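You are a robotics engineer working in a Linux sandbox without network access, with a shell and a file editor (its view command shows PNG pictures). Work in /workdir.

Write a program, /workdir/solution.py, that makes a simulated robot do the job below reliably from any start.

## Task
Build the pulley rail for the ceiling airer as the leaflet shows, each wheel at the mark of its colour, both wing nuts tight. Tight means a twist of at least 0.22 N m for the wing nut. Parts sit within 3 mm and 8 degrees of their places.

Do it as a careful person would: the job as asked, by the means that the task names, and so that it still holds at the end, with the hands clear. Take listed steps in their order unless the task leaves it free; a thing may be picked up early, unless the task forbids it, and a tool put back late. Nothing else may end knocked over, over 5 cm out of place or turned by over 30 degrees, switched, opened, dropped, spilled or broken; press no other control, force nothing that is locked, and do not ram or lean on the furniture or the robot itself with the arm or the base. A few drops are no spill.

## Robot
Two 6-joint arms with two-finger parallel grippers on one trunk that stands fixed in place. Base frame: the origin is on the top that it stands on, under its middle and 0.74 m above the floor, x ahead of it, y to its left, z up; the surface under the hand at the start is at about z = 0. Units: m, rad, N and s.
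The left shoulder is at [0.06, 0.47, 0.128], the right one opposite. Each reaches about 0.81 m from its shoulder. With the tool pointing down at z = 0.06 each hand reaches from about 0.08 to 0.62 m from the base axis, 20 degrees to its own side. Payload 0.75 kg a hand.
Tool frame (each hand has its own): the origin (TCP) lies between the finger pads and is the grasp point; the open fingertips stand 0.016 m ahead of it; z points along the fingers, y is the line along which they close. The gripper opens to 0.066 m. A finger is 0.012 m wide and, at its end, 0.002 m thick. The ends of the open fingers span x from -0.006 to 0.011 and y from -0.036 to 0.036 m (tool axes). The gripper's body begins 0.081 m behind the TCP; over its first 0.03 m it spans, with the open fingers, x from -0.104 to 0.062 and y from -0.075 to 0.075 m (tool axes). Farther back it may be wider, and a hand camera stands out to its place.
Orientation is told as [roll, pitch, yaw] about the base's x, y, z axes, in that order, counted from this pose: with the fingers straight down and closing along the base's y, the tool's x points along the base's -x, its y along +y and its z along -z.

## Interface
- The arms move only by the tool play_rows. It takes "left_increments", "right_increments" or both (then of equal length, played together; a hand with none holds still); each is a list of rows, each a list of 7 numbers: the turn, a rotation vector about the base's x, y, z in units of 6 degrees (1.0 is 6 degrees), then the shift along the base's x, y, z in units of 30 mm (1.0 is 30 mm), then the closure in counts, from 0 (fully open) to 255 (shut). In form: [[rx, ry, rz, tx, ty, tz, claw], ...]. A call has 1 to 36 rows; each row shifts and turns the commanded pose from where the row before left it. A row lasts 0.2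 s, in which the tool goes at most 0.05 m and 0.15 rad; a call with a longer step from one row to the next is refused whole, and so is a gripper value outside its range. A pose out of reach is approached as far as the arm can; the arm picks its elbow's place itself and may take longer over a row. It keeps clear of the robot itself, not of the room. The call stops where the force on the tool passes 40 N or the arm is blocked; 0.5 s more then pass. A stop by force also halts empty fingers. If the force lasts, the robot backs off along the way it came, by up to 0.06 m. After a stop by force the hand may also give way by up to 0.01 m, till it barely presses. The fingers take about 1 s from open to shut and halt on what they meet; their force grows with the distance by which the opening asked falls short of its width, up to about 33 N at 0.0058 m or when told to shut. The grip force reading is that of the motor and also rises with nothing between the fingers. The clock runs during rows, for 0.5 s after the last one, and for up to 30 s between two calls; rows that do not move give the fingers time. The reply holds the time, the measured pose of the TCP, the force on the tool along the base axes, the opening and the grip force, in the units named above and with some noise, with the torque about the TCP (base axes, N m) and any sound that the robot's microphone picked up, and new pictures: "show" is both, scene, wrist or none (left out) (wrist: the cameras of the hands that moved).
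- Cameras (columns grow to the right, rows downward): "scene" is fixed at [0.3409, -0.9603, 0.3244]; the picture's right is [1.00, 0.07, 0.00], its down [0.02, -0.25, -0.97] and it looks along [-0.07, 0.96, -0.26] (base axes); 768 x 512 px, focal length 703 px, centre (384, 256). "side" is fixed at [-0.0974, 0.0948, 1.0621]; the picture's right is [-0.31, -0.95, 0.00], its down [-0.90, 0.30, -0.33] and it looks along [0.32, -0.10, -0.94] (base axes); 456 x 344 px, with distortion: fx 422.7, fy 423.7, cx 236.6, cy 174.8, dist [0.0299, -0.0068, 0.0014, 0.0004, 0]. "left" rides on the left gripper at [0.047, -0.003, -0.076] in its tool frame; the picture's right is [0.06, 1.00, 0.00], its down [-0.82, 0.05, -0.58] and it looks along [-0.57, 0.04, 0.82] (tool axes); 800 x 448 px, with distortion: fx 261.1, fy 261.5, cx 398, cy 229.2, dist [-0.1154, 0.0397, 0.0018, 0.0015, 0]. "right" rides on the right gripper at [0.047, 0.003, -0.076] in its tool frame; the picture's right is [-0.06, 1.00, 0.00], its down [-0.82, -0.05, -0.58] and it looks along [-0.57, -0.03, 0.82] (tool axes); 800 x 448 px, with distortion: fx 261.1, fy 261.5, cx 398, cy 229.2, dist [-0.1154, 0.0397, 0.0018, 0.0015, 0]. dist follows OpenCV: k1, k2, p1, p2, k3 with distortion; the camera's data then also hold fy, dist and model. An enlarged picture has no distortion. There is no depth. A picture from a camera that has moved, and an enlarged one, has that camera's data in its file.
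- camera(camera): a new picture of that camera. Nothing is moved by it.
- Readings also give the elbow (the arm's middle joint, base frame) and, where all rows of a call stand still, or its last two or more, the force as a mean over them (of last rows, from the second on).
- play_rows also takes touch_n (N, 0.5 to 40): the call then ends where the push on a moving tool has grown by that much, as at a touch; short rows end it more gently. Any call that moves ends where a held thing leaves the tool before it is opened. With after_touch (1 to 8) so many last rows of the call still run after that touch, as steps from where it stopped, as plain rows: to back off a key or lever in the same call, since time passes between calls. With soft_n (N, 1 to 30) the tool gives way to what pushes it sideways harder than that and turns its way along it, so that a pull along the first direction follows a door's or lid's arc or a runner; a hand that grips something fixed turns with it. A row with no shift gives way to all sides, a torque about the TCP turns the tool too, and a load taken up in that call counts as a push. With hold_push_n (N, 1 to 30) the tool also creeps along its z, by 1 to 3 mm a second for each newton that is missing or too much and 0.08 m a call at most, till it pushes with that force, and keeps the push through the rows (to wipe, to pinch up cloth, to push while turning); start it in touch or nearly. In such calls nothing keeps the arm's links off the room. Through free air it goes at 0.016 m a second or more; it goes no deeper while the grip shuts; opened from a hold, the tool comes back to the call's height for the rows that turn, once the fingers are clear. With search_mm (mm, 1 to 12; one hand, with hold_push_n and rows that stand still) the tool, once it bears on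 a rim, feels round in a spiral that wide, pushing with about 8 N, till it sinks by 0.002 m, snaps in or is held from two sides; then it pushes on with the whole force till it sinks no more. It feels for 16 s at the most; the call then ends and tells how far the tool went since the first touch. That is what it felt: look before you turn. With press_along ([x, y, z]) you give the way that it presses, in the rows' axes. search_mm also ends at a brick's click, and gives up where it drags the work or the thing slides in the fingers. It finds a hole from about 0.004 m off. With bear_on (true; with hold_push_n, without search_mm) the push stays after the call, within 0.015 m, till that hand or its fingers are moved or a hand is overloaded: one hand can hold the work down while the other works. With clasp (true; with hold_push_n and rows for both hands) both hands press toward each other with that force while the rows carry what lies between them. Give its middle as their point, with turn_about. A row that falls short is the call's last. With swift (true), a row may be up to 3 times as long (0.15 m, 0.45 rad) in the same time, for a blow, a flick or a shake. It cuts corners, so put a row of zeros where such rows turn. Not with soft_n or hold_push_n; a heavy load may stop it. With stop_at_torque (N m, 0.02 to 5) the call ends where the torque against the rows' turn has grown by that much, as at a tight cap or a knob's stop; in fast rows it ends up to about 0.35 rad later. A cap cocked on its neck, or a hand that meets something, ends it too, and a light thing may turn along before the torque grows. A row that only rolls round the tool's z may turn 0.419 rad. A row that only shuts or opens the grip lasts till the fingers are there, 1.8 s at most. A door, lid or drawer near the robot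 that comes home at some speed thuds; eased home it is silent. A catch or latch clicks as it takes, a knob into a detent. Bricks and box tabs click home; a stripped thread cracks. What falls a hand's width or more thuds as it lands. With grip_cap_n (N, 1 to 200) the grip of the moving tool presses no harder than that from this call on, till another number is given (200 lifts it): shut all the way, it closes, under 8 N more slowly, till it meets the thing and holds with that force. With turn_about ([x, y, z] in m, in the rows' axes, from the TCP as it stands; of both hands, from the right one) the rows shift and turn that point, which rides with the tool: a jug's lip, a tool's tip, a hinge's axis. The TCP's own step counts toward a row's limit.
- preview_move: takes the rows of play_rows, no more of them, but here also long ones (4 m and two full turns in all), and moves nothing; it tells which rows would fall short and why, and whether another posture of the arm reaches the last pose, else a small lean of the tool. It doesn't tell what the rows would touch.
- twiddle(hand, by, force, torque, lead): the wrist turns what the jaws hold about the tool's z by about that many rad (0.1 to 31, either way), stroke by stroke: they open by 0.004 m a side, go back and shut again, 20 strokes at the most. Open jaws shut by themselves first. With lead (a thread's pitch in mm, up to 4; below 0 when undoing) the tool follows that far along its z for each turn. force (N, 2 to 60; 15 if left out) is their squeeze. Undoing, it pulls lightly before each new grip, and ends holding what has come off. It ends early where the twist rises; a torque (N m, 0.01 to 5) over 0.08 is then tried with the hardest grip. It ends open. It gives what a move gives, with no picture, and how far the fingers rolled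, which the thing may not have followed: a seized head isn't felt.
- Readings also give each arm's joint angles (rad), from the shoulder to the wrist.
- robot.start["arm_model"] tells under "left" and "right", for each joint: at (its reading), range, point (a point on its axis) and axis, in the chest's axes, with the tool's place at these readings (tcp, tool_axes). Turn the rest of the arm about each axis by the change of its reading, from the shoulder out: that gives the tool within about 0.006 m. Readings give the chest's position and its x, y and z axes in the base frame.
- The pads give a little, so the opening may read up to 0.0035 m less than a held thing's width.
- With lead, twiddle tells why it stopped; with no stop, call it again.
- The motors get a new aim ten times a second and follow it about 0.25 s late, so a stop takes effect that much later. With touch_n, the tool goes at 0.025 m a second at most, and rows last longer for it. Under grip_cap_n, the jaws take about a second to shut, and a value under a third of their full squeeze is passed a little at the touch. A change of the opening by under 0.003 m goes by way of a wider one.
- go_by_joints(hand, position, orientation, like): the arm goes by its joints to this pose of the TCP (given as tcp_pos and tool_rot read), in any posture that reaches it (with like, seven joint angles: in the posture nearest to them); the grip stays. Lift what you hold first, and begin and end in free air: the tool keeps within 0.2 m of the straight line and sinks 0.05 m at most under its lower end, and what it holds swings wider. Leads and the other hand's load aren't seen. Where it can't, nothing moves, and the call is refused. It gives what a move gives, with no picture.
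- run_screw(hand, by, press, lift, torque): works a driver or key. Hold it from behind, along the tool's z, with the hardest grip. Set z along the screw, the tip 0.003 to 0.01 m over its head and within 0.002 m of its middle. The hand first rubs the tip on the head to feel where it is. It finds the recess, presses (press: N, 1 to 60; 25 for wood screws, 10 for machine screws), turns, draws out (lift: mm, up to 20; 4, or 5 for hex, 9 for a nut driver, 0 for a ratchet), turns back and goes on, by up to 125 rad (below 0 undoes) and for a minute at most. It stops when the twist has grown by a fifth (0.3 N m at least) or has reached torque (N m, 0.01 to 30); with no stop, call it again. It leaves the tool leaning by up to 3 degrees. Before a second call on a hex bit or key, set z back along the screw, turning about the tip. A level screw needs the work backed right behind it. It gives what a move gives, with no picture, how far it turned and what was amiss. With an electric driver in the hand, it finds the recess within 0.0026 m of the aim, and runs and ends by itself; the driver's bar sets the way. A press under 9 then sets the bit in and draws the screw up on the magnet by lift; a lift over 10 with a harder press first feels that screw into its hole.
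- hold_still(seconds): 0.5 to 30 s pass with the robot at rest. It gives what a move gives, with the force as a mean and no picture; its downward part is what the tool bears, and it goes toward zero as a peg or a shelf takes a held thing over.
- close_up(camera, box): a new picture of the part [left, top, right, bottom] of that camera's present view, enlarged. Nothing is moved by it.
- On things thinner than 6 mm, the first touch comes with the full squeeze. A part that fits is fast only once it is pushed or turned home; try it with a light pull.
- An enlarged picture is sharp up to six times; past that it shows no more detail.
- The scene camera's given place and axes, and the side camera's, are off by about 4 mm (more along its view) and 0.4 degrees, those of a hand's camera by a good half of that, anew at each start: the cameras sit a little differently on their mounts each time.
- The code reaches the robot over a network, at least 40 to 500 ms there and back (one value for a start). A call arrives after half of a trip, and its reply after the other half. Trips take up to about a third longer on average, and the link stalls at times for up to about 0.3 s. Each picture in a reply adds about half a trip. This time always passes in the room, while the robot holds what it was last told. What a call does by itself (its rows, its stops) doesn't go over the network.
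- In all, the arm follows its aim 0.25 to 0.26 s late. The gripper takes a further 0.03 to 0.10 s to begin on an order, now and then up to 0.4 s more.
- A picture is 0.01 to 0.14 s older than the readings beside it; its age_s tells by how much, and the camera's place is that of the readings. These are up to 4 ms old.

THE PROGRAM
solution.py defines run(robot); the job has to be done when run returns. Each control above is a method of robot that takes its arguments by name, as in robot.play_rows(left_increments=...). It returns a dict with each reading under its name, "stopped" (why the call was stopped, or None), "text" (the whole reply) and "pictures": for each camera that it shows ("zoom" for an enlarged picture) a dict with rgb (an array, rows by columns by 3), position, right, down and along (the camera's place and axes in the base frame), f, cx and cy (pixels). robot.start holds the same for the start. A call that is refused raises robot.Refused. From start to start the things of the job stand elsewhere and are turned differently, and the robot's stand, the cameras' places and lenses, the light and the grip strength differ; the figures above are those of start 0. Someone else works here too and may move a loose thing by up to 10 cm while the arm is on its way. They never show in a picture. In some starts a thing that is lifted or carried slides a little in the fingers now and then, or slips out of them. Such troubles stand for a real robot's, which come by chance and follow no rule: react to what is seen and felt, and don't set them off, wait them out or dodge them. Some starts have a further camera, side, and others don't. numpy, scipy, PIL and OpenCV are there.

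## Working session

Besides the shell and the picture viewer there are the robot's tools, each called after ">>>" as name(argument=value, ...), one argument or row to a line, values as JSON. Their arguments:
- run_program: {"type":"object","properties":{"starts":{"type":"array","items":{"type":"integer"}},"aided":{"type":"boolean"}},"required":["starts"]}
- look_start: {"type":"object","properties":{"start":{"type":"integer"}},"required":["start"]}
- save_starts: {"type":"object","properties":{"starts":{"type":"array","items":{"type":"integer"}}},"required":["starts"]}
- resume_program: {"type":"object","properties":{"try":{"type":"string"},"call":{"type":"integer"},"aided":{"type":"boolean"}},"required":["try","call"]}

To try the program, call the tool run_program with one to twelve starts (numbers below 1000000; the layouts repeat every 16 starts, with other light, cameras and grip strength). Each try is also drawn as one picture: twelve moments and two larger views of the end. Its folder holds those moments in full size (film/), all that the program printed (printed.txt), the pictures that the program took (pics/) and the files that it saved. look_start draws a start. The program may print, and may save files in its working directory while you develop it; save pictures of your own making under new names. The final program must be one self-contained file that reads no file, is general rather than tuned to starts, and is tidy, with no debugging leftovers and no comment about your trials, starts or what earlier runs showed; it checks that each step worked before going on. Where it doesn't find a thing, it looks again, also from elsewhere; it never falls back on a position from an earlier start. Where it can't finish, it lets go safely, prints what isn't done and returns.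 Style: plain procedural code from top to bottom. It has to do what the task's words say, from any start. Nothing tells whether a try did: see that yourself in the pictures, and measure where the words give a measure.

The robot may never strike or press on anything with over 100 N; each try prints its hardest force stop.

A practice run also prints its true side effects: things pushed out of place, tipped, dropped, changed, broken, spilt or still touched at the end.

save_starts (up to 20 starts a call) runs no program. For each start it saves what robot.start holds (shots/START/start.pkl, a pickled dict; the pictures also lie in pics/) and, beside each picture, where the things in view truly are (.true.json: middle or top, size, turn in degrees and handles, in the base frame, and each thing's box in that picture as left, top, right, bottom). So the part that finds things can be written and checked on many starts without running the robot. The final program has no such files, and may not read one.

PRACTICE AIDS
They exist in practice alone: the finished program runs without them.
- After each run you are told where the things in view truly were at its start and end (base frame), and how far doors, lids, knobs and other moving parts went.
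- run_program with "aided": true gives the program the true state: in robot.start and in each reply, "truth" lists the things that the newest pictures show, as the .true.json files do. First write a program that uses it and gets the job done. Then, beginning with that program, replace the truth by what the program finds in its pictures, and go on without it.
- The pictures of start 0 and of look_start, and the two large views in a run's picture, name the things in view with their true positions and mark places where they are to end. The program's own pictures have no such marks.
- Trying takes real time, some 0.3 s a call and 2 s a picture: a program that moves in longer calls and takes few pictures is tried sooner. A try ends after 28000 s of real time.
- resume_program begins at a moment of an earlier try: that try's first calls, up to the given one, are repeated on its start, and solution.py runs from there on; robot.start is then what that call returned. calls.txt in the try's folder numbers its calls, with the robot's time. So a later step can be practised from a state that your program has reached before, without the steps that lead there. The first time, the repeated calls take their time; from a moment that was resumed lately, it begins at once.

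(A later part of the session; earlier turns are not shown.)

```bash
cd /workdir && cat src/h_see.py src/i_world.py
```

```text
# ---------------------------------------------------------------- finding things on the table

def from_above(arm, pic, z, cell):
    """The picture laid flat at height z: colours relative to the table's, what is in sight, the grid's corner."""
    camera = true_camera(arm, pic)
    reach = 1.35 * camera[2, 3]
    corner = np.round((camera[:2, 3] - reach) / cell) * cell
    steps = np.arange(int(2 * reach / cell)) * cell
    x, y = np.meshgrid(corner[0] + steps, corner[1] + steps, indexing='ij')
    points = apply(inv(camera), np.stack([x, y, np.full_like(x, z)], -1))
    uv = project(pic, points).astype(np.float32)
    clear = (~behind_fingers(arm, pic)).astype(np.uint8)
    clear[:2] = clear[-2:] = clear[:, :2] = clear[:, -2:] = 0
    sight = (cv2.remap(clear, uv, None, cv2.INTER_NEAREST) > 0) & (points[..., 2] > 0.02)
    sight &= np.hypot(x - camera[0, 3], y - camera[1, 3]) < reach
    return cv2.remap(tones(pic), uv, None, cv2.INTER_LINEAR), sight, corner


def log_colours(rgb):
    mix = np.array([[1 / 3, 1 / 3, 1 / 3], [1, -1, 0], [0, 1, -1]], np.float32)
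    return cv2.transform(np.log(rgb.astype(np.float32) + 12), mix)


def tones(pic):
    """Brightness, redness and yellowness, each counted from that of the table top."""
    if 'tones' not in pic:
        colours = log_colours(cv2.GaussianBlur(pic['rgb'], (0, 0), 0.6))
        sample = colours[:170:3, ::3].reshape(-1, 3)
        wood = sample[(sample[:, 0] > 4.2) & (sample[:, 1] + sample[:, 2] > 0.12) & (np.abs(sample[:, 1:]).max(1) < 0.5)]
        table = np.median(wood if len(wood) > 100 else sample, axis=0)
        for _ in range(4):
            like = sample[np.linalg.norm((sample - table) / (0.35, 0.07, 0.07), axis=1) < 1]
            table = like.mean(0) if len(like) else table
        pic['tones'] = colours - table
    return pic['tones']


def near_tone(tone, middle, spread):
    return np.exp(-0.5 * (((tone - np.float32(middle)) / np.float32(spread)) ** 2).sum(-1))


def rough_bar(arm, pic, name, z):
    """Where a box the size of the rail or the plate best covers that bar's colour: x, y, yaw, score."""
    cell = 0.004
    length, width = (0.36, 0.06) if name == 'rail' else (0.32, 0.052)
    tone, sight, corner = from_above(arm, pic, z, cell)
    if name == 'rail':
        like = (tone[..., 1] + tone[..., 2] < -0.2) & (tone[..., 1] > -0.4) & (tone[..., 0] > -0.8)
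    else:
        like = (tone[..., 1] < -0.4) & (tone[..., 2] < -0.05) & (tone[..., 2] > -0.55)
    like, other = (like & sight).astype(np.float32), (~like & sight).astype(np.float32)
    x, y = np.meshgrid(*[np.arange(-52, 53) * cell] * 2, indexing='ij')
    best = (0, 0, 0, -1)
    for yaw in np.radians(np.arange(-90, 90, 2.5)):
        along, across = np.abs(x * np.cos(yaw) + y * np.sin(yaw)), np.abs(y * np.cos(yaw) - x * np.sin(yaw))
        inside = ((along < length / 2) & (across < width / 2)).astype(np.float32)
        round_it = ((along < length / 2 + 0.02) & (across < width / 2 + 0.02)) - inside
        score = (cv2.filter2D(like, -1, inside - 1.5 * round_it, borderType=cv2.BORDER_CONSTANT)
                 - 0.5 * cv2.filter2D(other, -1, inside, borderType=cv2.BORDER_CONSTANT)) / inside.sum()
        i, j = np.unravel_index(score.argmax(), score.shape)
        if score[i, j] > best[3]:
            best = (corner[0] + i * cell, corner[1] + j * cell, yaw, score[i, j])
    return best


def bar_outline(job, name):
    return partial(plate_outline, seated=plate_is_on(job)) if name == 'plate' else partial(rail_outline, fitted=job['fitted'])


def turn_grid(spread, step):
    counts = np.minimum(np.round(np.asarray(spread) / step), 1).astype(int)
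    axes = [np.linspace(-s, s, 2 * n + 1) * n for s, n in zip(spread, counts)]
    return [(a, b, c) for a in axes[0] for b in axes[1] for c in axes[2]]


def find_bar(job, arm, pic, name):
    """Looks for the rail or the plate all over a wide picture; if it is not where the filter has it, starts anew."""
    x, y, yaw, score = rough_bar(arm, pic, name, bar_level(job, name) + PLATE_THICK)
    if score < 0.3:
        return False
    view, blind, fits = inv(true_camera(arm, pic)), behind_fingers(arm, pic), []
    for turn in (0, np.pi) if name == 'rail' else (0,):
        guess = view @ pose((0, 0, yaw + turn), (x, y, bar_level(job, name)))
        fits.append(locate(pic, bar_outline(job, name), guess, [0.06] * 3 + [0.02] * 3, 0.03, 0.022, blind,
                           turn_grid((0.06, 0.06, 0.025), 0.02), (7, 5, 4, 3, 2, 2)) + (yaw + turn,))
    seen, share, information, yaw = max(fits, key=lambda fit: fit[1])
    job['dbg'] = (round(score, 2), [round(f[1], 2) for f in fits])  #D
    if share < 0.6:
        return False
    if name in job['found'] and learn_from(job, arm, pic, seen, information, partial(bar_pose, job, name)) < 60:
        return True
    job['found'].add(name)
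    job['state'][SLOTS[name]] = x, y, yaw
    job['covariance'][SLOTS[name]] = job['covariance'][:, SLOTS[name]] = 0
    loosen(job, name, 0.1, 0.3)
    return learn_from(job, arm, pic, seen, information, partial(bar_pose, job, name)) < 60


def follow_bar(job, arm, pic, name, least=100):
    """Fits the rail or the plate near where the filter has it; returns its pose in the camera, or None."""
    place, blind, outline = partial(bar_pose, job, name), behind_fingers(arm, pic), bar_outline(job, name)
    guess, spread = expected(job, arm, pic, place)
    if len(in_picture(pic, guess, outline(inv(guess)[:3, 3]), blind)[0]) < least:
        return None
    span = min(3 * spread[3:].max() + 0.002, 0.04)
    seen, share, information = locate(pic, outline, guess, 3 * spread + ([0.005] * 3 + [0.002] * 3), span, span / 2,
                                      blind, turn_grid(1.5 * spread[:3], (0.04, 0.03, 0.02)))
    job['dbg'] = (round(share, 2),)  #D
    if share < 0.58:
        return None
    m = learn_from(job, arm, pic, seen, information, place)
    job['dbg'] = (round(share, 2), round(m))  #D
    return seen if m < 60 else None


def wood(tone):
    return np.linalg.norm(tone / np.float32((0.6, 0.13, 0.14)), axis=2) < 1


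def blobs(arm, pic):
    """The small patches of a wide picture that are not table: place, weight, and likeness to each kind of part."""
    cell = 0.0015
    tone, sight, corner = from_above(arm, pic, 0.01, cell)
    eye = true_camera(arm, pic)[:3, 3]
    bare = (wood(tone) & sight).astype(np.float32)
    tone = tone - cv2.blur(tone * bare[..., None], (45, 45)) / (cv2.blur(bare, (45, 45))[..., None] + 0.02)
    odd = np.linalg.norm(tone / np.float32((0.42, 0.12, 0.13)), axis=2) > 1
    square, found = np.ones((3, 3), np.uint8), []
    border = cv2.dilate((~sight).astype(np.uint8), square) > 0
    masks = [(odd, [kind for kind in LOOKS if kind != 'washer'])]
    masks += [((tone[..., 1] > level) & (tone[..., 2] > 0.02), ['washer']) for level in (0.26, 0.33)]
    for mask, kinds in masks:
        mask = cv2.morphologyEx((mask & sight).astype(np.uint8), cv2.MORPH_CLOSE, square)
        count, labels, stats, _ = cv2.connectedComponentsWithStats(mask)
        for k in set(range(1, count)) - set(labels[border]):
            if not 60e-6 < stats[k, 4] * cell ** 2 < 3500e-6:
                continue
            cells = np.argwhere(labels == k)
            middle, sides, angle = cv2.minAreaRect(cells.astype(np.int32))
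            place, (width, length) = corner + np.array(middle) * cell, np.sort(sides) + 1
            slant = np.linalg.norm(place - eye[:2]) / eye[2]
            look = np.r_[width * cell * 1000, length * cell * 1000 - 14 * slant, len(cells) / (width * length),
                         tone[labels == k].mean(0)]
            likeness = {kind: 1 / (1 + (((look - np.array(LOOKS[kind])[:, 0]) / np.array(LOOKS[kind])[:, 1]) ** 2)
                                   .sum() / 8) ** 3 for kind in kinds}
            if max(likeness.values()) > 0.02:
                found.append((place, 1 / (0.15 + slant ** 2), likeness, np.radians(angle + 90 * (sides[0] < sides[1]))))
    return found


def things_in(job, views):
    """What stands on the table, gathered from pictures given as (arm, picture)."""
    groups = []
    for blob in sorted((blob for view in views for blob in blobs(*view)), key=lambda blob: -blob[1]):
        group = next((group for group in groups if np.linalg.norm(group[0][0] - blob[0]) < 0.016), None)
        groups.append([blob]) if group is None else group.append(blob)
    things = []
    for group in groups:
        weights = np.array([blob[1] for blob in group])
        scores = {kind: weights @ [blob[2].get(kind, 0) for blob in group] / (weights.sum() + 1) for kind in LOOKS}
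        kind, place = max(scores, key=scores.get), weights @ [blob[0] for blob in group] / weights.sum()
        on_rail = (np.abs(apply(inv(bar_pose(job, 'rail')), np.r_[place, 0])[:2]) < (0.18, 0.03)).all()
        if scores[kind] > 0.07 and not on_rail:
            things.append(dict(kind=kind, score=scores[kind], place=place, yaw=group[0][3],
                               z=PEG_HEIGHT * (kind == 'washer')))
    if not plate_is_on(job):
        x, y, yaw = job['state'][SLOTS['plate']]
        things.append(dict(kind='plate', score=1.0, place=np.array([x, y]), yaw=yaw, z=PLATE_REST))
    return things


def stands_of(job):
    """The plate's rest and the washers' holder, as obstacles."""
    rest = [(x, y, 0.012, PLATE_REST) for x in (-0.1, 0.1) for y in (-0.03, -0.015, 0, 0.015, 0.03)]
    rest += [(x, 0, 0.024, 0.004) for x in np.linspace(-0.16, 0.16, 17)]
    stands = [(*apply(bar_pose(job, 'plate'), (x, y, 0))[:2], radius, top) for x, y, radius, top in rest]
    for thing in likeliest(job, 'washer', 2):
        stands += [(*thing['place'], 0.036, 0.004), (*thing['place'], 0.003, 0.018)]
    return stands


def likeliest(job, kind, count):
    return sorted((thing for thing in job['things'] if thing['kind'] == kind), key=lambda thing: -thing['score'])[:count]


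def map_places():
    return MAP_CORNER + MAP_CELL * np.stack(np.meshgrid(*map(np.arange, MAP_SIZE), indexing='ij'), -1)


def chart(job, views):
    """Maps where the table is bare, and turns all that is not part of the job into obstacles (x, y, radius, top)."""
    places = map_places()
    bare, seen, pale = (np.zeros(MAP_SIZE) for _ in range(3))
    for arm, pic in views:
        tone, sight, corner = from_above(arm, pic, 0.0, MAP_CELL / 2)
        index = ((places - corner) / (MAP_CELL / 2))[..., ::-1].astype(np.float32)
        clean = cv2.morphologyEx((wood(tone) & sight).astype(np.uint8), cv2.MORPH_OPEN, np.ones((5, 5), np.uint8))
        white = sight & (tone[..., 0] > 0) & (tone[..., 1] + tone[..., 2] < -0.15)
        eye = true_camera(arm, pic)[:3, 3]
        weight = 1 / (0.15 + ((places - eye[:2]) ** 2).sum(2) / eye[2] ** 2)
        for total, mask in ((bare, clean), (seen, sight), (pale, white)):
            total += weight * cv2.remap(mask.astype(np.uint8), index, None, cv2.INTER_NEAREST)
    bare, seen, pale = bare > 0.3 * seen, seen > 0, pale > 0.2 * seen
    ours = np.zeros(MAP_SIZE, bool)
    for name, length, width in (('rail', 0.19, 0.045), ('plate', 0.2, 0.042)):
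        local = apply(inv(bar_pose(job, name)), np.dstack([places, np.zeros(MAP_SIZE)]))
        ours |= (np.abs(local[..., 0]) < length) & (np.abs(local[..., 1]) < width)
    for thing in job['things']:
        if thing['score'] > 0.12:
            ours |= np.linalg.norm(places - thing['place'], axis=2) < 0.014 + shape_of(thing['kind'])['radius']
    for x, y, radius, _ in job['stands']:
        ours |= np.linalg.norm(places - (x, y), axis=2) < 0.014 + radius
    other = cv2.morphologyEx((seen & ~bare & ~ours).astype(np.uint8), cv2.MORPH_OPEN, np.ones((2, 2), np.uint8))
    # A large pale thing is a leaflet on its stand: it leans back from its near edge. All else is taken to be low.
    board = cv2.morphologyEx(other, cv2.MORPH_OPEN, np.ones((21, 21), np.uint8))
    count, labels = cv2.connectedComponents(board)
    board = np.isin(labels, [k for k in range(1, count) if pale[labels == k].mean() > 0.6])
    board = (cv2.dilate(board.astype(np.uint8), np.ones((7, 7), np.uint8)) & other) > 0
    depth = np.zeros(MAP_SIZE)
    for i in range(1, MAP_SIZE[0]):
        depth[i] = board[i] * (depth[i - 1] + MAP_CELL)
    tops = np.where(board, np.minimum(0.005 + 1.75 * depth, 0.28), 0.06)
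    keep = (other > 0) & (np.indices(MAP_SIZE) % 2 == 0).all(0)
    job['others'] = np.c_[places[keep], np.full(keep.sum(), 0.005), tops[keep]]
    job['dbg'] = (bare, seen, other, tops)  #D


def shape_of(kind):
    return PARTS['wheel' if kind in COLOURS else kind]
```

```bash
cd /workdir && cat src/j_plan.py
```

```text
# ---------------------------------------------------------------- choosing grasps and ways

def family(kind):
    return 'wheel' if kind in COLOURS else kind


def hold_of(kind, tilt):
    """The pose in the tool that a part gets when it is gripped with this tilt.

    A nut lies near the axis that the tool rolls about; the plate is gripped beside its middle, clear of the rollers."""
    T = hand_pose((0, 0, 0), 0, tilt)
    dip = (((FINGER - PAD) @ T[:3, :3].T)[:, 2]).min() + FINGER[0, 2] - PAD[2]
    ahead = {'plate': 0.012, 'nut': 0.002 - PAD[0]}.get(kind, 0)
    T[:3, 3] = (ahead, 0, GRIP_HEIGHT[family(kind)] - dip) - T[:3, :3] @ PAD
    return inv(T)


def tool_at(hold, place, yaw):
    return pose((0, 0, yaw), place) @ inv(hold)


def open_gap(kind):
    return min(GRIP_WIDTH[family(kind)] + (0.018 if kind in ('bush', 'nut') else 0.014), FULL_GAP)


def gripper_points(gap):
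    points = []
    for up in (0, 0.004, 0.009, 0.016, 0.026, 0.04, 0.06):
        for x in np.linspace(-0.001 - 0.35 * up, 0.0086 + 0.19 * up, 4):
            points += [(x, s * (gap / 2 + y), 0.0144 - up) for s in (1, -1) for y in (0, 0.0016 + 0.5 * up)]
    points += [(x, y, -0.08) for x in (-0.035, 0, 0.035) for y in (-0.075, -0.05, 0.05, 0.075)]
    points += [(x, y, -0.08) for x in (-0.104, -0.07, 0.062) for y in (-0.03, 0, 0.03)]
    return np.array(points + [(x, y, -0.068) for x in (0.04, 0.06) for y in (-0.021, 0, 0.021)])


def obstacles(job, but=None):
    """Upright cylinders (x, y, radius, top): those known closely, and those known roughly."""
    close = []
    for thing in job['things']:
        kind = thing['kind']
        if thing is not but and kind == 'plate':
            along = np.array([np.cos(thing['yaw']), np.sin(thing['yaw'])])
            close += [(*(thing['place'] + x * along), 0.029, 0.016) for x in np.linspace(-0.14, 0.14, 15)]
        elif thing is not but:
            close.append((*thing['place'], shape_of(kind)['radius'] + 0.004 * (kind == 'bush') + 0.002, 0.021))
    on_rail = [(x, y, radius, top) for places, radius, top in
               ((STUDS, 0.004, STUD_TOP), (AXLES, 0.004, AXLE_TOP), (PINS, 0.0025, PIN_TOP)) for x, y in places]
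    on_rail += [(x, y, 0.012, RAIL_TOP) for x in np.linspace(-0.17, 0.17, 21) for y in (-0.017, 0.002, 0.021)]
    for kind, x, y, z in job['fitted']:
        if kind == 'plate':
            on_rail += [(x, 0, 0.026, z + PLATE_THICK) for x in np.linspace(-0.14, 0.14, 15)]
        else:
            on_rail.append((x, y, PARTS[kind]['radius'], z + PARTS[kind]['height']))
    on_rail = np.array(on_rail)
    on_rail[:, :2] = apply(bar_pose(job, 'rail'), on_rail[:, :3] * (1, 1, 0))[:, :2]
    rough = [(0, 0, 0.04, 1.0)] + [(*arm['shoulder'][:2], 0.07, 0.2) for arm in job['arms'].values()]
    return np.vstack([on_rail] + close + job['stands']), np.vstack([job['others'], rough])


def clearance(points, cylinders):
    middle = points[:, :2].mean(0)
    cylinders = cylinders[(np.linalg.norm(cylinders[:, :2] - middle, axis=1) < 0.24)
                          & (cylinders[:, 3] > points[:, 2].min() - 0.03)]
    if not len(cylinders):
        return 1.0
    x, y, radius, top = cylinders.T
    aside = np.hypot(points[:, :1] - x, points[:, 1:2] - y) - radius
    return np.maximum(aside, points[:, 2:] - top).min()


def crowding(points, close, rough):
    """A cost that grows as the points come near to obstacles."""
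    tight, loose = clearance(points, close), clearance(points, rough)
    return 3 * max(1 - tight / 0.008, 0) ** 2 + 20 * (tight < 0) + 3 * max(1 - loose / 0.025, 0) ** 2


def strain(arm, T):
    """A cost that grows toward the ends of the arm's reach."""
    q = joints(arm, T)
    if not 0.58 < q[2] < 2.95 or q[1] > 1.15 or abs(q[3]) > 1.3 or not 0.35 < q[4] < 2.1 or abs(q[5]) > 2.8:
        return np.inf
    return 0.05 * q[5] ** 2 + 0.1 * q[3] ** 2 + 8 * max(1.1 - q[2], 0) ** 2


def grip_yaws(arm, kind, yaw):
    """The yaws that suit a part which stands at this yaw: across a nut's hub, along the plate away from the shoulder."""
    if kind == 'plate':
        return [yaw + np.pi * (np.sin(yaw) * arm['side'] > 0)]
    return [yaw, yaw + np.pi] if kind == 'nut' else None


def at_travel_height(T):
    return raised(T, max(TRAVEL_HEIGHT - T[2, 3], 0))


def ranked_yaws(arm, hold, place, gap, around, yaws=None):
    """The yaws with which the arm can hold a part at a place, as (cost, yaw), the best first."""
    points, ranked = gripper_points(gap), []
    for yaw in np.radians(np.arange(0, 360, 15)) if yaws is None else yaws:
        T = tool_at(hold, place, yaw)
        cost = strain(arm, raised(T, 0.02))
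        if cost + strain(arm, at_travel_height(T)) < np.inf:
            ranked.append((cost + crowding(apply(T, points), *around), yaw))
    return sorted(ranked) or [(np.inf, 0.0)]


def way_to(job, arm, goal, points=None):
    """Corners of the clearest way to a pose: up, across and down."""
    start, end = at_travel_height(where(arm)), at_travel_height(goal)
    points = gripper_points(arm['gap']) if points is None else points
    hub = (0.24, 0.2 * arm['side'], 0.13)
    ways = [[], [placed(end, start[:3, 3])], [placed(start, end[:3, 3])], [placed(start, hub), placed(end, hub)],
            [raised(start, 0.06), raised(end, 0.06)]]
    rough, best = obstacles(job)[1], (np.inf, [])
    for number, corners in enumerate(ways):
        chain = [start] + corners + [end]
        poses = [T for a, b in zip(chain, chain[1:]) for T in between(arm, a, b)]
        cost = 0.05 * number + max(3 * max(1 - clearance(apply(T, points), rough) / 0.02, 0) ** 2
                                   + 10 * (joints(arm, T)[2] < 0.45) for T in poses)
        best = min(best, (cost, corners), key=lambda item: item[0])
        if cost < 0.3:
            break
    return [start] + best[1] + [end, goal]


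def placed(T, place):
    T = T.copy()
    T[:3, 3] = place
    return T


def can_go(job, arm, poses):
    """Asks the robot whether it can keep clear of itself at the end of this way."""
    aims = route(arm, [aim_for(arm, T) for T in poses])
    chain = [arm['aim']] + aims[::-1][::len(aims) // 30 + 1][::-1]
    reply = job['robot'].preview_move(**{arm['hand'] + '_increments': rows_of(chain, arm['claw'])})
    job['trace'].append('' if 'every row is in reach' in reply['text'] else 'no')  #D
    return 'every row is in reach' in reply['text']


def tilt_cost(tilt):
    return 2 * abs(tilt) + 3 * (tilt > 0.35) + 0.2 * (tilt < 0)


def seat_yaws(job, arm, hold, seat):
    """The yaws with which the arm can bring a part to its seat, as (cost, yaw), the best first."""
    along = job['state'][SLOTS['rail']][2]
    yaws = grip_yaws(arm, 'plate', along) if seat[0] == 'plate' else None
    if seat[0] in ('washer', 'nut'):
        yaws = wrap(along + np.pi / 2, np.pi) + np.radians([-30, -15, 0, 15, 30])
    place = seat_pose(job, seat)[:3, 3]
    close, rough = obstacles(job)
    own = (np.linalg.norm(close[:, :2] - place[:2], axis=1) < 1e-4) | (close[:, 3] <= seat[3] + 1e-4)
    return ranked_yaws(arm, hold, place, open_gap(seat[0]), (close[~own], rough), yaws)


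def plan_transfer(job, thing, seat):
    """Ways to bring a part to its seat, the best first: (cost, arm, tilt, yaw to pick it, who takes it over)."""
    kind, around = thing['kind'], obstacles(job, thing)
    picks, fits = [], {}
    for arm in job['arms'].values():
        for tilt in TILTS:
            hold = hold_of(kind, tilt)
            picks.append((arm, tilt, ranked_yaws(arm, hold, np.r_[thing['place'], thing['z']], open_gap(kind), around,
                                                 grip_yaws(arm, kind, thing['yaw']))))
            if abs(tilt) < {'nut': 0.1, 'plate': 0.5}.get(kind, 0.35):
                fits[arm['hand'], tilt] = seat_yaws(job, arm, hold, seat)[0][0]
    taker = min(fits, key=lambda key: fits[key] + tilt_cost(key[1]))
    indirect = np.inf if kind == 'plate' else 1 + fits[taker] + tilt_cost(taker[1])
    plans = []
    for arm, tilt, ranked in picks:
        direct = fits.get((arm['hand'], tilt), np.inf)
        plans += [(cost + tilt_cost(tilt) + min(direct, indirect), arm, tilt, yaw,
                   None if direct <= indirect else job['arms'][taker[0]]) for cost, yaw in ranked]
    return sorted((plan for plan in plans if plan[0] < np.inf), key=lambda plan: plan[0])


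def feasible_plan(job, thing, seat):
    """The best of these ways in which the robot keeps clear of itself."""
    plans = plan_transfer(job, thing, seat)
    for _ in range(40):
        if not plans:
            break
        cost, arm, tilt, yaw, taker = plans[0]
        take_turn(job, arm)
        grasp = tool_at(hold_of(thing['kind'], tilt), np.r_[thing['place'], thing['z']], yaw)
        if can_go(job, arm, way_to(job, arm, grasp)):
            say(job, thing['kind'], thing['place'].round(3), arm['hand'], tilt, round(np.degrees(yaw)), round(cost, 2), 'over' if taker else '')  #D
            return arm, tilt, yaw, taker
        plans = [plan for plan in plans if plan[1] is not arm or plan[2] != tilt or abs(wrap(plan[3] - yaw)) > 0.6]
    raise Setback('the %s is out of reach' % thing['kind'])


def seat_pose(job, seat, turn=0.0, z=None):
    """Where a part belongs, turned about its pin; with z, the same at that height."""
    return bar_pose(job, 'rail') @ pose((0, 0, turn), (seat[1], seat[2], seat[3] if z is None else z))


def handover_spot(job, giver, taker, kind, hold):
    """A clear place on the table, and a yaw, at which one hand can leave a part for the other."""
    close, rough = obstacles(job)
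    solid, spots = np.vstack([close, rough]), []
    for x in np.arange(0.1, 0.46, 0.015):
        for y in np.arange(-0.2, 0.21, 0.015):
            room = (np.hypot(solid[:, 0] - x, solid[:, 1] - y) - solid[:, 2]).min()
            far = np.linalg.norm(taker['shoulder'][:2] - (x, y))
            if room > shape_of(kind)['radius'] + 0.012:
                spots.append((30 * max(0.055 - room, 0) + 15 * max(far - 0.52, 0) + 0.5 * abs(y) + 5 * max(0.16 - x, 0)
                              + 15 * max(np.linalg.norm(giver['shoulder'][:2] - (x, y)) - 0.52, 0), x, y))
    best = (np.inf, None, 0.0)
    for cost, x, y in sorted(spots)[:40]:
        if cost > best[0]:
            break
        for give, yaw in ranked_yaws(giver, hold, (x, y, 0), open_gap(kind), (close, rough))[:4 if kind == 'nut' else 1]:
            take = ranked_yaws(taker, hold_of(kind, 0), (x, y, 0), open_gap(kind), (close, rough),
                               grip_yaws(taker, kind, yaw))[0][0]
            best = min(best, (cost + give + take, np.array([x, y, 0]), yaw), key=lambda item: item[0])
    return best[1:]
```

```bash
cd /workdir && cat src/k_look.py
```

```text
# ---------------------------------------------------------------- looking

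def noted(arm, pic):
    """A picture, with what the hand was doing when it was taken."""
    pic = dict(pic, gap=arm['gap'], load=None)
    if arm['holds']:
        pic['load'] = apply(arm['holds']['pose'], hull_of(arm['holds']['kind']))
    return pic


def hull_of(kind):
    if kind == 'plate':
        return np.array([(x, y, z) for x in np.linspace(-0.16, 0.16, 33) for y in (-0.027, 0.027) for z in (0, 0.004)])
    part = shape_of(kind)
    return np.vstack([arc((0, 0, z), 0.001 + part['radius'] + 0.004 * (kind == 'bush' and z == 0), 16)[:, :3]
                      for z in (0, part['height'])])


def wide_picture(job, arm):
    return noted(arm, job['robot'].camera(camera=arm['hand'])['pictures'][arm['hand']])


def enlarged(job, arm, middle, times):
    half = np.array([400, 224]) / times
    middle = np.clip(middle, half, (800, 448) - half)
    box = [int(v) for v in np.r_[middle - half, middle + half]]
    return noted(arm, job['robot'].close_up(camera=arm['hand'], box=box)['pictures']['zoom'])


def picture_of(job, arm, point, radius):
    """An enlarged picture of what lies within a radius of a point."""
    point = apply(inv(where(arm) @ true_mount(arm)), point)
    return enlarged(job, arm, project(arm['lens'], point), np.clip(224 * point[2] / (radius * arm['lens']['f']), 1.15, 5.5))


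def view_from(job, arm, T):
    reply = move(job, arm, way_to(job, arm, T) if job['stands'] else [T], rest=2, show='wrist')
    return noted(arm, reply['pictures'][arm['hand']])


def park(job, arm):
    if np.linalg.norm(where(arm)[:2, 3] - (0.22, 0.42 * arm['side'])) > 0.03:
        T = hand_pose((0.22, 0.42 * arm['side'], 0.2), 0)
        move(job, arm, way_to(job, arm, T) if job['stands'] else [T])


def take_turn(job, arm):
    """Gets the other arm out of the way."""
    for other in job['arms'].values():
        if other is not arm:
            park(job, other)


def see_bars(job, arm, pic):
    """Fits rail and plate in a wide picture."""
    for name in ('plate',) if plate_is_on(job) else ('rail', 'plate'):
        if name in job['found']:
            shown = follow_bar(job, arm, pic, name) is not None
        else:
            shown = find_bar(job, arm, pic, name)
        job['trace'].append((name[0], shown, job.pop('dbg', None)))  #D


def seek_rail(job, arm):
    """Looks for the rail from above, wherever it may be; under the plate it is found by the plate."""
    name = 'plate' if plate_is_on(job) else 'rail'
    take_turn(job, arm)
    for x, y, z in ((0.28, 0.09, 0.22), (0.22, 0.06, 0.24), (0.34, 0.12, 0.22), (0.26, 0.16, 0.27)):
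        pic = view_from(job, arm, hand_pose((x, arm['side'] * y, z), 0))
        shown = find_bar(job, arm, pic, name)
        job['trace'].append((name[0], shown, job.pop('dbg', None)))  #D
        if shown:
            if name == 'plate':
                tie(job, 'rail', 'plate')
            return pic
    raise Setback('the rail was not found')


def calibrate(job, arm):
    """Learns how the camera sits on the hand, and the joints' offsets from several views of the rail."""
    side = arm['side']
    take_turn(job, arm)
    set_gap(job, arm, 0.03)
    for x, y in ((0.28, 0.09), (0.22, 0.2), (0.34, 0.2)):
        move(job, arm, [hand_pose((x, side * y, 0.22), 0)])
        if learn_fingers(job, arm, enlarged(job, arm, (398, 185), 3)):
            break
    set_gap(job, arm, FULL_GAP)
    first = seek_rail(job, arm)
    x, y, _ = job['state'][SLOTS['rail']]
    for dx, dy, z, yaw, tilt in ((0, 0.11, 0.13, 0, 0), (0, 0.14, 0.12, -1.57, 0), (0.03, 0.14, 0.13, 1.2, 0),
                                 (-0.03, 0.09, 0.11, -0.9, 0.3)):
        for inward in (0, 0.03, 0.06, 0.09):
            T = hand_pose((x + dx, y + side * (dy + inward), z), side * yaw, tilt)
            if strain(arm, T) < np.inf:
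                see_bars(job, arm, view_from(job, arm, T))
                break
    return [(arm, first)]


def survey(job, arm, shift=0.0):
    """Wide pictures of this arm's side of the table."""
    take_turn(job, arm)
    stations = [(0.37, 0.11, 0.23, 0), (0.24, 0.08, 0.22, -0.1), (0.16, 0.15, 0.22, -0.45), (0.18, 0.3, 0.24, -0.3),
                (0.28, 0.28, 0.25, 0), (0.43, 0.25, 0.27, 0), (0.47, 0.38, 0.28, 0.1), (0.3, 0.46, 0.26, -0.1)]
    views = []
    for x, y, z, tilt in stations:
        views.append(view_from(job, arm, hand_pose((x - shift, arm['side'] * (y + shift), z), 0, tilt)))
        see_bars(job, arm, views[-1])
    return [(arm, pic) for pic in views]


def read_marks(job, views):
    """The colour of the mark at each axle."""
    samples = [[] for _ in AXLES]
    for arm, pic in views:
        T, blind = inv(true_camera(arm, pic)) @ bar_pose(job, 'rail'), behind_fingers(arm, pic)
        for found, (x, _) in zip(samples, AXLES):
            uv = in_picture(pic, T, line((x - 0.007, -0.02, RAIL_TOP), (x + 0.007, -0.02, RAIL_TOP), 5), blind)[1]
            found += [tones(pic)[v, u, 1:] for u, v in uv.round().astype(int)]
    if not all(samples):
        raise Setback('the marks on the rail were not seen')
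    hues = [np.arctan2(*(np.median(found, axis=0) + (0.11, 0.14))[::-1]) for found in samples]
    known = {colour: np.arctan2(LOOKS[colour][5][0] + 0.14, LOOKS[colour][4][0] + 0.11) for colour in COLOURS}
    job['trace'].append((np.round(hues, 2), known))  #D
    return min(permutations(COLOURS), key=lambda order: sum(wrap(h - known[c]) ** 2 for h, c in zip(hues, order)))


def outline_of(kind):
    return plate_outline if kind == 'plate' else nut_outline if kind == 'nut' else partial(round_outline, family(kind))


def part_picture(job, arm, kind, T, margin):
    part = shape_of(kind)
    return picture_of(job, arm, apply(T, (0, 0, part['height'] / 2)), 0.16 if kind == 'plate' else part['radius'] + margin)


def see_part(job, arm, kind, T, span, pic=None):
    """The pose of a part that stands upright within span of the pose T, or None."""
    pic = pic or part_picture(job, arm, kind, T, 0.006 + span)
    camera = true_camera(arm, pic)
    yaws = {'nut': np.arange(-1.5, 1.6, 0.2), 'plate': (-0.04, -0.02, 0, 0.02, 0.04)}.get(kind, (0,))
    depth = 0.016 if kind == 'washer' else span / 2 + 0.002
    seen, share, _ = locate(pic, outline_of(kind), inv(camera) @ T, [0.02, 0.02, 3] + [span] * 2 + [0.012], span, depth,
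                            behind_fingers(arm, pic), [(0, 0, yaw) for yaw in yaws])
    seen = camera @ seen
    job['trace'].append(('see', round(share, 2), ((seen - T)[:3, 3] * 1e3).round(1), np.degrees(seen[:2, 2]).round(1)))  #D
    return seen if share > 0.5 and seen[2, 2] > 0.995 else None


def update_thing(job, arm, thing, span):
    """Looks closely at a thing on the table and corrects its place; tells whether it is there."""
    kind = thing['kind']
    seen = see_part(job, arm, kind, thing_pose(thing), span)
    if seen is None:
        return False
    if kind == 'washer':
        thing['z'] = PEG_HEIGHT * (seen[2, 3] > PEG_HEIGHT / 2)
    if abs(seen[2, 3] - thing['z']) > 0.006:
        return False
    eye = (where(arm) @ true_mount(arm))[:3, 3]
    thing['place'] = (eye + (seen[:3, 3] - eye) * (thing['z'] - eye[2]) / (seen[2, 3] - eye[2]))[:2]
    thing['yaw'] = yaw_of(seen)
    return True


def thing_pose(thing, yaw=None):
    return pose((0, 0, thing['yaw'] if yaw is None else yaw), np.r_[thing['place'], thing['z']])


def see_held(job, arm):
    """Measures how the part lies in the fingers."""
    held, mount = arm['holds'], true_mount(arm)
    pic = dict(part_picture(job, arm, held['kind'], where(arm) @ held['pose'], 0.009), load=None)
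    turns = [(0, k * (0.025 if held['kind'] == 'plate' else 0.12), 0) for k in range(-3, 4)]
    seen, share, _ = locate(pic, outline_of(held['kind']), inv(mount) @ held['pose'], [0.03, 0.15, 0.1] + [0.005] * 3,
                            0.006, 0.005, behind_fingers(arm, pic), turns)
    job['trace'].append(('held', round(share, 2), (step_between(held['pose'], mount @ seen) * ([57.3] * 3 + [1e3] * 3)).round(1)))  #D
    if share > 0.45:
        held['pose'] = mount @ seen
    return share > 0.45


def see_rail(job, arm):
    """Brings the rail's place up to date from where the hand stands; returns the picture, or None."""
    name = 'plate' if plate_is_on(job) else 'rail'
    loosen(job, name, 0.002, 0.008)
    wide = name == 'plate' or (arm['holds'] and arm['holds']['kind'] == 'plate')
    pic = enlarged(job, arm, (398, 135), 1.15 if wide else 1.8)
    seen = follow_bar(job, arm, pic, name, 40)
    job['trace'].append(('rail', job.pop('dbg', None)))  #D
    if name == 'plate':
        tie(job, 'rail', 'plate')
    return None if seen is None else pic


def see_stud(job, arm, seat):
    """Corrects the rail's place by where a stud stands in the plate's hole."""
    T = seat_pose(job, seat, z=0.0)
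    pic = picture_of(job, arm, apply(T, (0, 0, 0.036)), 0.014)
    camera = true_camera(arm, pic)
    seen, share, _ = locate(pic, stud_outline, inv(camera) @ T, [1e-4] * 3 + [0.002, 0.002, 1e-4], 0.002, 0,
                            behind_fingers(arm, pic))
    shift = (camera @ seen - T)[:2, 3]
    job['trace'].append(('stud', round(share, 2), (shift * 1e3).round(1)))  #D
    if share > 0.5 and np.linalg.norm(shift) < 0.002:
        job['state'][SLOTS['rail']][:2] += shift
```

```bash
cd /workdir && cat src/l_steps.py src/m_nuts.py src/z_run.py rec.py
```

```text
# ---------------------------------------------------------------- picking and placing

def part_pose(arm):
    return where(arm) @ arm['holds']['pose']


def carry(job, arm, goal, far=True):
    """Brings the held part to a pose."""
    T = goal @ inv(arm['holds']['pose'])
    arrive(job, arm, way_to(job, arm, T) if far else [T])


def let_go(job, arm):
    set_gap(job, arm, open_gap(release(arm)['kind']))
    move(job, arm, [raised(where(arm), 0.02), raised(at_travel_height(where(arm)), 0.01)])
    if arm['unsure']:
        rebase(job, arm, aim_for(arm, where(arm)))


def lever_of(kind):
    return 0.145 if kind == 'plate' else 0.01


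def pick(job, arm, thing, tilt, yaw):
    """Looks at a part, grips it and lifts it; False if it stands so that another grip has to be chosen."""
    kind, hold = thing['kind'], hold_of(thing['kind'], tilt)
    arm['claw'] = 255 * (1 - max(open_gap(kind), 0.04) / FULL_GAP)
    for span in (0.016, 0.008):
        before = thing_pose(thing, yaw)
        over = raised(before @ inv(hold), 0.05)
        arrive(job, arm, way_to(job, arm, over) if span > 0.01 else [over])
        if not update_thing(job, arm, thing, span):
            job['things'] = [other for other in job['things'] if other is not thing]
            raise Setback('the %s is not where it was' % kind)
        turn = wrap(thing['yaw'] - yaw, np.pi) * (kind in ('nut', 'plate'))
        if abs(turn) > 0.3:
            return False
        yaw += turn
        if np.linalg.norm(thing['place'] - before[:2, 3]) < 0.004 and abs(turn) < 0.02:
            break
    goal, lever = thing_pose(thing, yaw), min(lever_of(kind), 0.04)
    arm['claw'] = 255 * (1 - open_gap(kind) / FULL_GAP)
    settle(job, arm, hold, raised(goal, shape_of(kind)['height'] + 0.007 - GRIP_HEIGHT[family(kind)]), 0.001, lever)
    for _ in range(2):
        touched = lower(job, arm, hold, goal, lever, touch_n=7)
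        above = (where(arm) @ hold - goal)[2, 3]
        job['trace'].append(('at', ((where(arm) @ hold - goal)[:3, 3] * 1e3).round(1)))  #D
        if touched or above < 0.0013:
            break
    if above > 0.003:
        raise Setback('something is in the way of the fingers at the %s' % kind)
    set_gap(job, arm, 0)
    arm['holds'] = dict(kind=kind, pose=inv(where(arm)) @ goal, sag=arm['sag'], home=goal)
    arm['holds']['pose'][1, 3] = 0
    job['things'] = [other for other in job['things'] if other is not thing]
    job['trace'].append(('gap', arm['gap']))  #D
    if not grips(arm, kind):
        let_go(job, arm)
        raise Setback('the %s was not gripped' % kind)
    rise(job, arm, 0.04)
    if kind == 'plate':
        carry(job, arm, raised(goal, 0.05), far=False)
    return True


def put_down(job, arm, place, yaw):
    """Stands the held part on the table."""
    kind, goal = arm['holds']['kind'], pose((0, 0, yaw), place)
    carry(job, arm, raised(goal, 0.04))
    see_held(job, arm)
    settle(job, arm, arm['holds']['pose'], raised(goal, 0.002), 0.003)
    lower(job, arm, arm['holds']['pose'], raised(goal, -0.006), step=0.0015, touch_n=4)
    job['trace'].append(('down', (part_pose(arm)[2, 3] * 1e3).round(1)))  #D
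    job['things'].append(dict(kind=kind, score=1.0, place=part_pose(arm)[:2, 3], yaw=yaw, z=place[2]))
    let_go(job, arm)


def fetch(job, seat, wanted):
    """Gets a part for a seat into a hand that can fit it, by way of the table if need be."""
    kind = seat[0]
    for _ in range(6):
        likely = likeliest(job, kind, wanted)
        if not likely:
            raise Setback('no %s was found' % kind)
        thing = max(likely, key=lambda thing: thing['place'][1] + (thing['score'] == 1))
        arm, tilt, yaw, taker = feasible_plan(job, thing, seat)
        if pick(job, arm, thing, tilt, yaw):
            if taker is None:
                return arm
            put_down(job, arm, *handover_spot(job, arm, taker, kind, arm['holds']['pose']))
    raise Setback('no %s could be fetched' % kind)


def pin_top(seat):
    return PIN_TOP if seat[1:3] in PINS else AXLE_TOP if seat[1:3] in AXLES else STUD_TOP


def line_up(job, arm, seat, turn, far):
    """Brings the held part just over its pin, by what the hand's camera shows of both.

    A part that would hide its pin is first held beside it. Tells whether it worked; None if the rail is not there."""
    over = partial(seat_pose, job, seat, turn, pin_top(seat) + 0.001)
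    aside = {'plate': (0, 0.066 * np.sign(over()[0, 1]), 0), 'washer': (0.02, 0, 0), 'nut': (0.03, 0, 0)}.get(seat[0])
    carry(job, arm, raised(over(), 0.023) @ pose(shift=aside or (0, 0, 0)), far)
    if see_rail(job, arm) is None:
        return None
    if not see_held(job, arm):
        return False
    if seat[0] in ('washer', 'nut'):
        see_stud(job, arm, seat)
    if aside:
        carry(job, arm, raised(over(), 0.015), far=False)
    return settle(job, arm, arm['holds']['pose'], over(), 0.0006, lever_of(seat[0]))


def push_on(job, arm, seat, turn):
    """Slides the held part down its pin; tells whether it got to its seat."""
    goal, top = seat_pose(job, seat, turn), pin_top(seat) - seat[3]
    height, stalls = top + 0.004, 0
    while stalls < 2:
        before, entering = height, height > top - 0.003
        touched = lower(job, arm, arm['holds']['pose'], raised(goal, top - 0.006 if entering else -0.005),
                        lever_of(seat[0]), step=0.0015 if entering else 0.003, touch_n=5 + 4 * stalls)
        height = (part_pose(arm) - goal)[2, 3]
        job['trace'].append(('Z' if touched else 'z', ((part_pose(arm) - goal)[:3, 3] * 1e3).round(1), np.degrees(rotvec(part_pose(arm) @ inv(goal))).round(1)))  #D
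        if height < (0.003 if seat[0] == 'washer' else 0.0015):
            return True
        stalls += height > before - 0.002 or touched
    return False


def seat_turn(job, arm, seat):
    cost, yaw = seat_yaws(job, arm, arm['holds']['pose'], seat)[0]
    if cost == np.inf:
        raise Setback('the seat of the %s is out of reach' % seat[0])
    return yaw - job['state'][SLOTS['rail']][2]


def insert(job, arm, seat):
    kind, turn, far = seat[0], seat_turn(job, arm, seat), True
    job['trace'].append(('turn', round(np.degrees(wrap(turn)))))  #D
    for _ in range(6):
        lined_up = line_up(job, arm, seat, turn, far)
        if lined_up and (start_thread if kind == 'nut' else push_on)(job, arm, seat, turn):
            break
        rise(job, arm, max(pin_top(seat) - part_pose(arm)[2, 3], 0) + 0.025)
        far = lined_up is None
        if far:
            seek_rail(job, arm)
            turn = seat_turn(job, arm, seat)
    else:
        raise Setback('the %s does not go on its pin' % kind)
    job['nut_yaw'] = yaw_of(part_pose(arm))
    let_go(job, arm)
    job['fitted'].append((family(kind),) + seat[1:])
    if kind == 'plate':
        tie(job, 'plate', 'rail')
    pic = see_rail(job, arm)
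    if kind != 'nut':
        see_part(job, arm, kind, seat_pose(job, seat), 0.004, pic)

# ---------------------------------------------------------------- the wing nuts
# The wrist turns a nut half a turn at a time, up to a roll of ROLL_END, and only ever forward while it grips.

def roll(job, arm, angle, step, rest, **options):
    """Rolls the hand; returns the twist against it, and whether the call was stopped."""
    count = max(int(np.ceil(angle / step)), 1)
    aims = [arm['aim'] @ about(2, angle * k / count) for k in range(1, count + 1)]
    reply = play(job, arm, aims + aims[-1:] * rest, **options)
    return reply[arm['hand'] + '_torque'][2], bool(reply['stopped'])


def stroke(job, arm):
    return roll(job, arm, ROLL_END - joints(arm, arm['aim'])[5], 0.12, 1, stop_at_torque=0.15)


def start_thread(job, arm, seat, turn):
    """Presses the held nut on the stud's tip and gives it its first half turn; tells whether it ran freely."""
    lower(job, arm, arm['holds']['pose'], seat_pose(job, seat, turn, STUD_TOP - 0.0035), step=0.0015)
    job['trace'].append(('tip', ((part_pose(arm) - seat_pose(job, seat))[:3, 3] * 1e3).round(1), job['robot'].last[arm['hand'] + '_contact_force']))  #D
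    job['trace'].append(('stroke', stroke(job, arm), ((part_pose(arm) - seat_pose(job, seat))[:3, 3] * 1e3).round(1)))  #D
    return True


def draw_up(job, arm, goal):
    """Turns on in short steps until the twist reads as much as the goal, or the wrist is at its end."""
    while joints(arm, arm['aim'])[5] < ROLL_END + 0.2:
        twist, stopped = roll(job, arm, 0.04, 0.02, 3)
        job['trace'].append(twist)  #D
        if stopped:
            raise Setback('the hand was stopped while it turned the nut')
        if twist >= goal:
            return True
    return False


def across_hub(arm, nut):
    """The nut's upright pose, with that one of its two yaws which leaves the wrist a long stroke."""
    waist = np.arctan2(*(nut[:2, 3] - arm['shoulder'][:2])[::-1])
    middle = waist - (ROLL_END - np.pi)
    return pose((0, 0, middle + wrap(yaw_of(nut) - middle, np.pi)), nut[:3, 3])


def look_at_nut(job, arm, nut, hold):
    """Brings the open hand over a nut on its stud, and returns the nut's pose."""
    arm['claw'] = 255 * (1 - NUT_CLEAR / FULL_GAP)
    for span in (0.007, 0.012, 0.012):
        over = raised(nut, 0.014) @ inv(hold)
        near = np.linalg.norm((over - where(arm))[:2, 3]) < 0.015
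        arrive(job, arm, [raised(where(arm), 0.012), over] if near else way_to(job, arm, over))
        seen = see_part(job, arm, 'nut', nut, span)
        if seen is not None:
            nut, change = across_hub(arm, seen), step_between(nut, across_hub(arm, seen))
            if abs(change[2]) < 0.25 and np.linalg.norm(change[3:5]) < 0.006:
                return nut
    raise Setback('the nut was not seen on its stud')


def tighten(job, seat):
    """Runs a nut down its stud, looking at it before each new grip, and draws it tight."""
    arm = min(job['arms'].values(), key=lambda arm: np.linalg.norm(arm['shoulder'] - seat_pose(job, seat)[:3, 3]))
    take_turn(job, arm)
    nut = across_hub(arm, pose((0, 0, job['nut_yaw']), seat_pose(job, seat, z=0.037)[:3, 3]))
    hold, idle = hold_of('nut', 0), [0.1]
    for number in range(26):
        before, nut = nut, look_at_nut(job, arm, nut, hold)
        if number:
            # A nut that is gripped beside the roll axis drags the rail along, by twice that distance a stroke.
            hold[0, 3] = np.clip(hold[0, 3] + 0.35 * where(arm)[:3, 0] @ (nut - before)[:3, 3], -0.001, 0.005)
        for height in (0.0035, 0.0005):
            lower(job, arm, hold, raised(nut, height))
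        set_gap(job, arm, 0)
        if not grips(arm, 'nut'):
            raise Setback('the nut was not gripped on its stud')
        twist, stopped = stroke(job, arm)
        job['trace'].append(('N', round(nut[2, 3] * 1e3, 1), round(hold[0, 3] * 1e3, 1), twist, stopped))  #D
        idle += [twist] * (not stopped)
        tight = stopped and draw_up(job, arm, np.median(idle) + TIGHT_TWIST)
        set_gap(job, arm, NUT_CLEAR)
        nut = across_hub(arm, placed(where(arm) @ hold, nut[:3, 3]))
        if arm['unsure']:
            rise(job, arm, 0.03)
        if tight:
            if look_at_nut(job, arm, nut, hold)[2, 3] > NUT_SEAT + 0.004:
                raise Setback('the nut jams above its seat')
            rise(job, arm, 0.04)
            see_rail(job, arm)
            return
    raise Setback('the nut does not come tight')


# ---------------------------------------------------------------- the job

def make_job(robot):
    job = dict(robot=robot, arms={hand: make_arm(robot.start, hand) for hand in ('left', 'right')}, found=set(),
               fitted=[], things=[], stands=[], others=np.zeros((0, 4)))
    job['trace'] = []  #D
    return job


def prepare(job):
    """Calibrates both arms, maps the table and reads the rail's marks."""
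    start_filter(job)
    for arm in job['arms'].values():
        rebase(job, arm, hand_pose((0.22, 0.42 * arm['side'], 0.22), 0))
    views = []
    for arm in job['arms'].values():
        views += calibrate(job, arm) + survey(job, arm)
        say(job, 'calibrated', np.degrees(arm['errors'][:6]).round(1))  #D
    job['things'] = things_in(job, views)
    job['stands'] = stands_of(job)
    chart(job, views)
    job['marks'] = read_marks(job, views)
    say(job, job['marks'], [(t['kind'], round(float(t['score']), 2)) for t in job['things']])  #D


def free_hands(job):
    """Puts down what a hand holds, and lifts both hands clear of the work."""
    for arm in job['arms'].values():
        if arm['holds']:
            kind, hold, home = (arm['holds'][key] for key in ('kind', 'pose', 'home'))
            rise(job, arm, 0.04)
            spot = (home[:3, 3], yaw_of(home)) if kind == 'plate' else handover_spot(job, arm, arm, kind, hold)
            put_down(job, arm, *spot)
        elif where(arm)[2, 3] < TRAVEL_HEIGHT:
            set_gap(job, arm, arm['gap'] + 0.012 * (arm['claw'] == 255))
            rise(job, arm, TRAVEL_HEIGHT + 0.01 - where(arm)[2, 3])
        if arm['unsure']:
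            rebase(job, arm, aim_for(arm, where(arm)))


def look_again(job, shift):
    """Maps the table anew, from places that lie a little beside the former ones."""
    if not plate_is_on(job):
        job['found'].discard('plate')
    views = []
    for arm in job['arms'].values():
        arm['claw'] = 0.0
        views += [(arm, seek_rail(job, arm))] + survey(job, arm, shift)
    job['things'] = things_in(job, views)
    chart(job, views)
    say(job, [(t['kind'], t['place'].round(3), round(float(t['score']), 2)) for t in job['things']])  #D


def seats_of(job):
    """The leaflet's steps; each seat is a kind of part and its place on the rail."""
    def leftmost_first(kind, places, z):
        return sorted(((kind, x, y, z) for x, y in places), key=lambda seat: -seat_pose(job, seat)[1, 3])
    return (leftmost_first('spacer', STUDS, RAIL_TOP) + leftmost_first('roller', PINS, RAIL_TOP)
            + leftmost_first('bush', AXLES, RAIL_TOP)
            + [(colour, x, y, RAIL_TOP + 0.002) for colour, (x, y) in zip(job['marks'], AXLES)]
            + [('plate', 0.0, 0.0, PLATE_SEAT)]
            + leftmost_first('washer', STUDS, WASHER_SEAT) + leftmost_first('nut', STUDS, NUT_SEAT))


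def fit_part(job, seat, wanted):
    if (family(seat[0]),) + seat[1:] not in job['fitted']:
        insert(job, fetch(job, seat, wanted), seat)
    if seat[0] == 'nut':
        tighten(job, seat)


def persist(job, step):
    """Does a step; after a setback it frees the hands, looks again and tries anew. Tells whether it worked."""
    for attempt in range(5):
        try:
            if attempt:
                free_hands(job)
            if attempt and 'marks' in job:
                look_again(job, 0.012 * (attempt - 2))
            step()
            return True
        except (Setback, job['robot'].Refused) as setback:
            say(job, 'Setback:', setback)  #D
            print('Setback:', setback)
    return False


def withdraw(job):
    free_hands(job)
    for arm in job['arms'].values():
        park(job, arm)


def build(job, first=0):
    seats = seats_of(job)
    for number, seat in list(enumerate(seats))[first:]:
        checkpoint(job, number)  #D
        wanted = sum(other[0] == seat[0] for other in seats[number:])
        if not persist(job, partial(fit_part, job, seat, wanted)):
            print('Not done:', ', '.join(other[0] for other in seats[number:]))
            return
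    checkpoint(job, len(seats))  #D
    print('The rail is built and both wing nuts are tight.')


def run(robot):
    robot = Rec(robot)  #D
    job = make_job(robot)
    if persist(job, partial(prepare, job)):
        build(job)
    else:
        print('Not done: nothing was fitted.')
    try:
        withdraw(job)
    except (Setback, robot.Refused) as setback:
        print('The hands could not be withdrawn:', setback)

import pickle, time
LOG=[]
def slim(r):
    return {k:({c:{a:b for a,b in p.items() if a!='rgb'} for c,p in v.items()} if k=='pictures' else v) for k,v in r.items()}
class Rec:
    def __init__(s,robot): s.r=robot; s.start=robot.start; s.Refused=robot.Refused; s.last=robot.start; LOG.append(('start',{},slim(robot.start),0)); s.f=open('log.pkl','wb'); pickle.dump(LOG[0],s.f)
    def __getattr__(s,name):
        f=getattr(s.r,name)
        def g(**k):
            t=time.time(); r=f(**k)
            LOG.append((name,k,slim(r),time.time()-t))
            if 'left_tcp_pos' in r: s.last=r
            pickle.dump(LOG[-1],s.f); s.f.flush()
            return r
        return g
def checkpoint(job,number):
    pickle.dump(({k:v for k,v in job.items() if k!='robot'},len(LOG)-1),open('ck%02d.pkl'%number,'wb'))
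    say(job,'step',number)
def resume(robot,path):
    job,c=pickle.load(open('/workdir/runs/'+path,'rb'))
    job['robot']=Rec(robot); job['trace']=[]
    for h,a in job['arms'].items(): a['errors']=job['state'][SLOTS[h]]; a.setdefault('unsure',False)
    return job
def say(job, *words):
    with open('trace.txt', 'a') as f:
        print('   ', ' '.join(str(t) for t in job['trace']).replace('np.float64', '').replace('np.float32', '').replace('array', '').replace("'", '').replace(', ', ',').replace('  ', ' '), file=f)
        print('[%d]' % (len(LOG) - 1), *words, file=f)
    job['trace'].clear()
```

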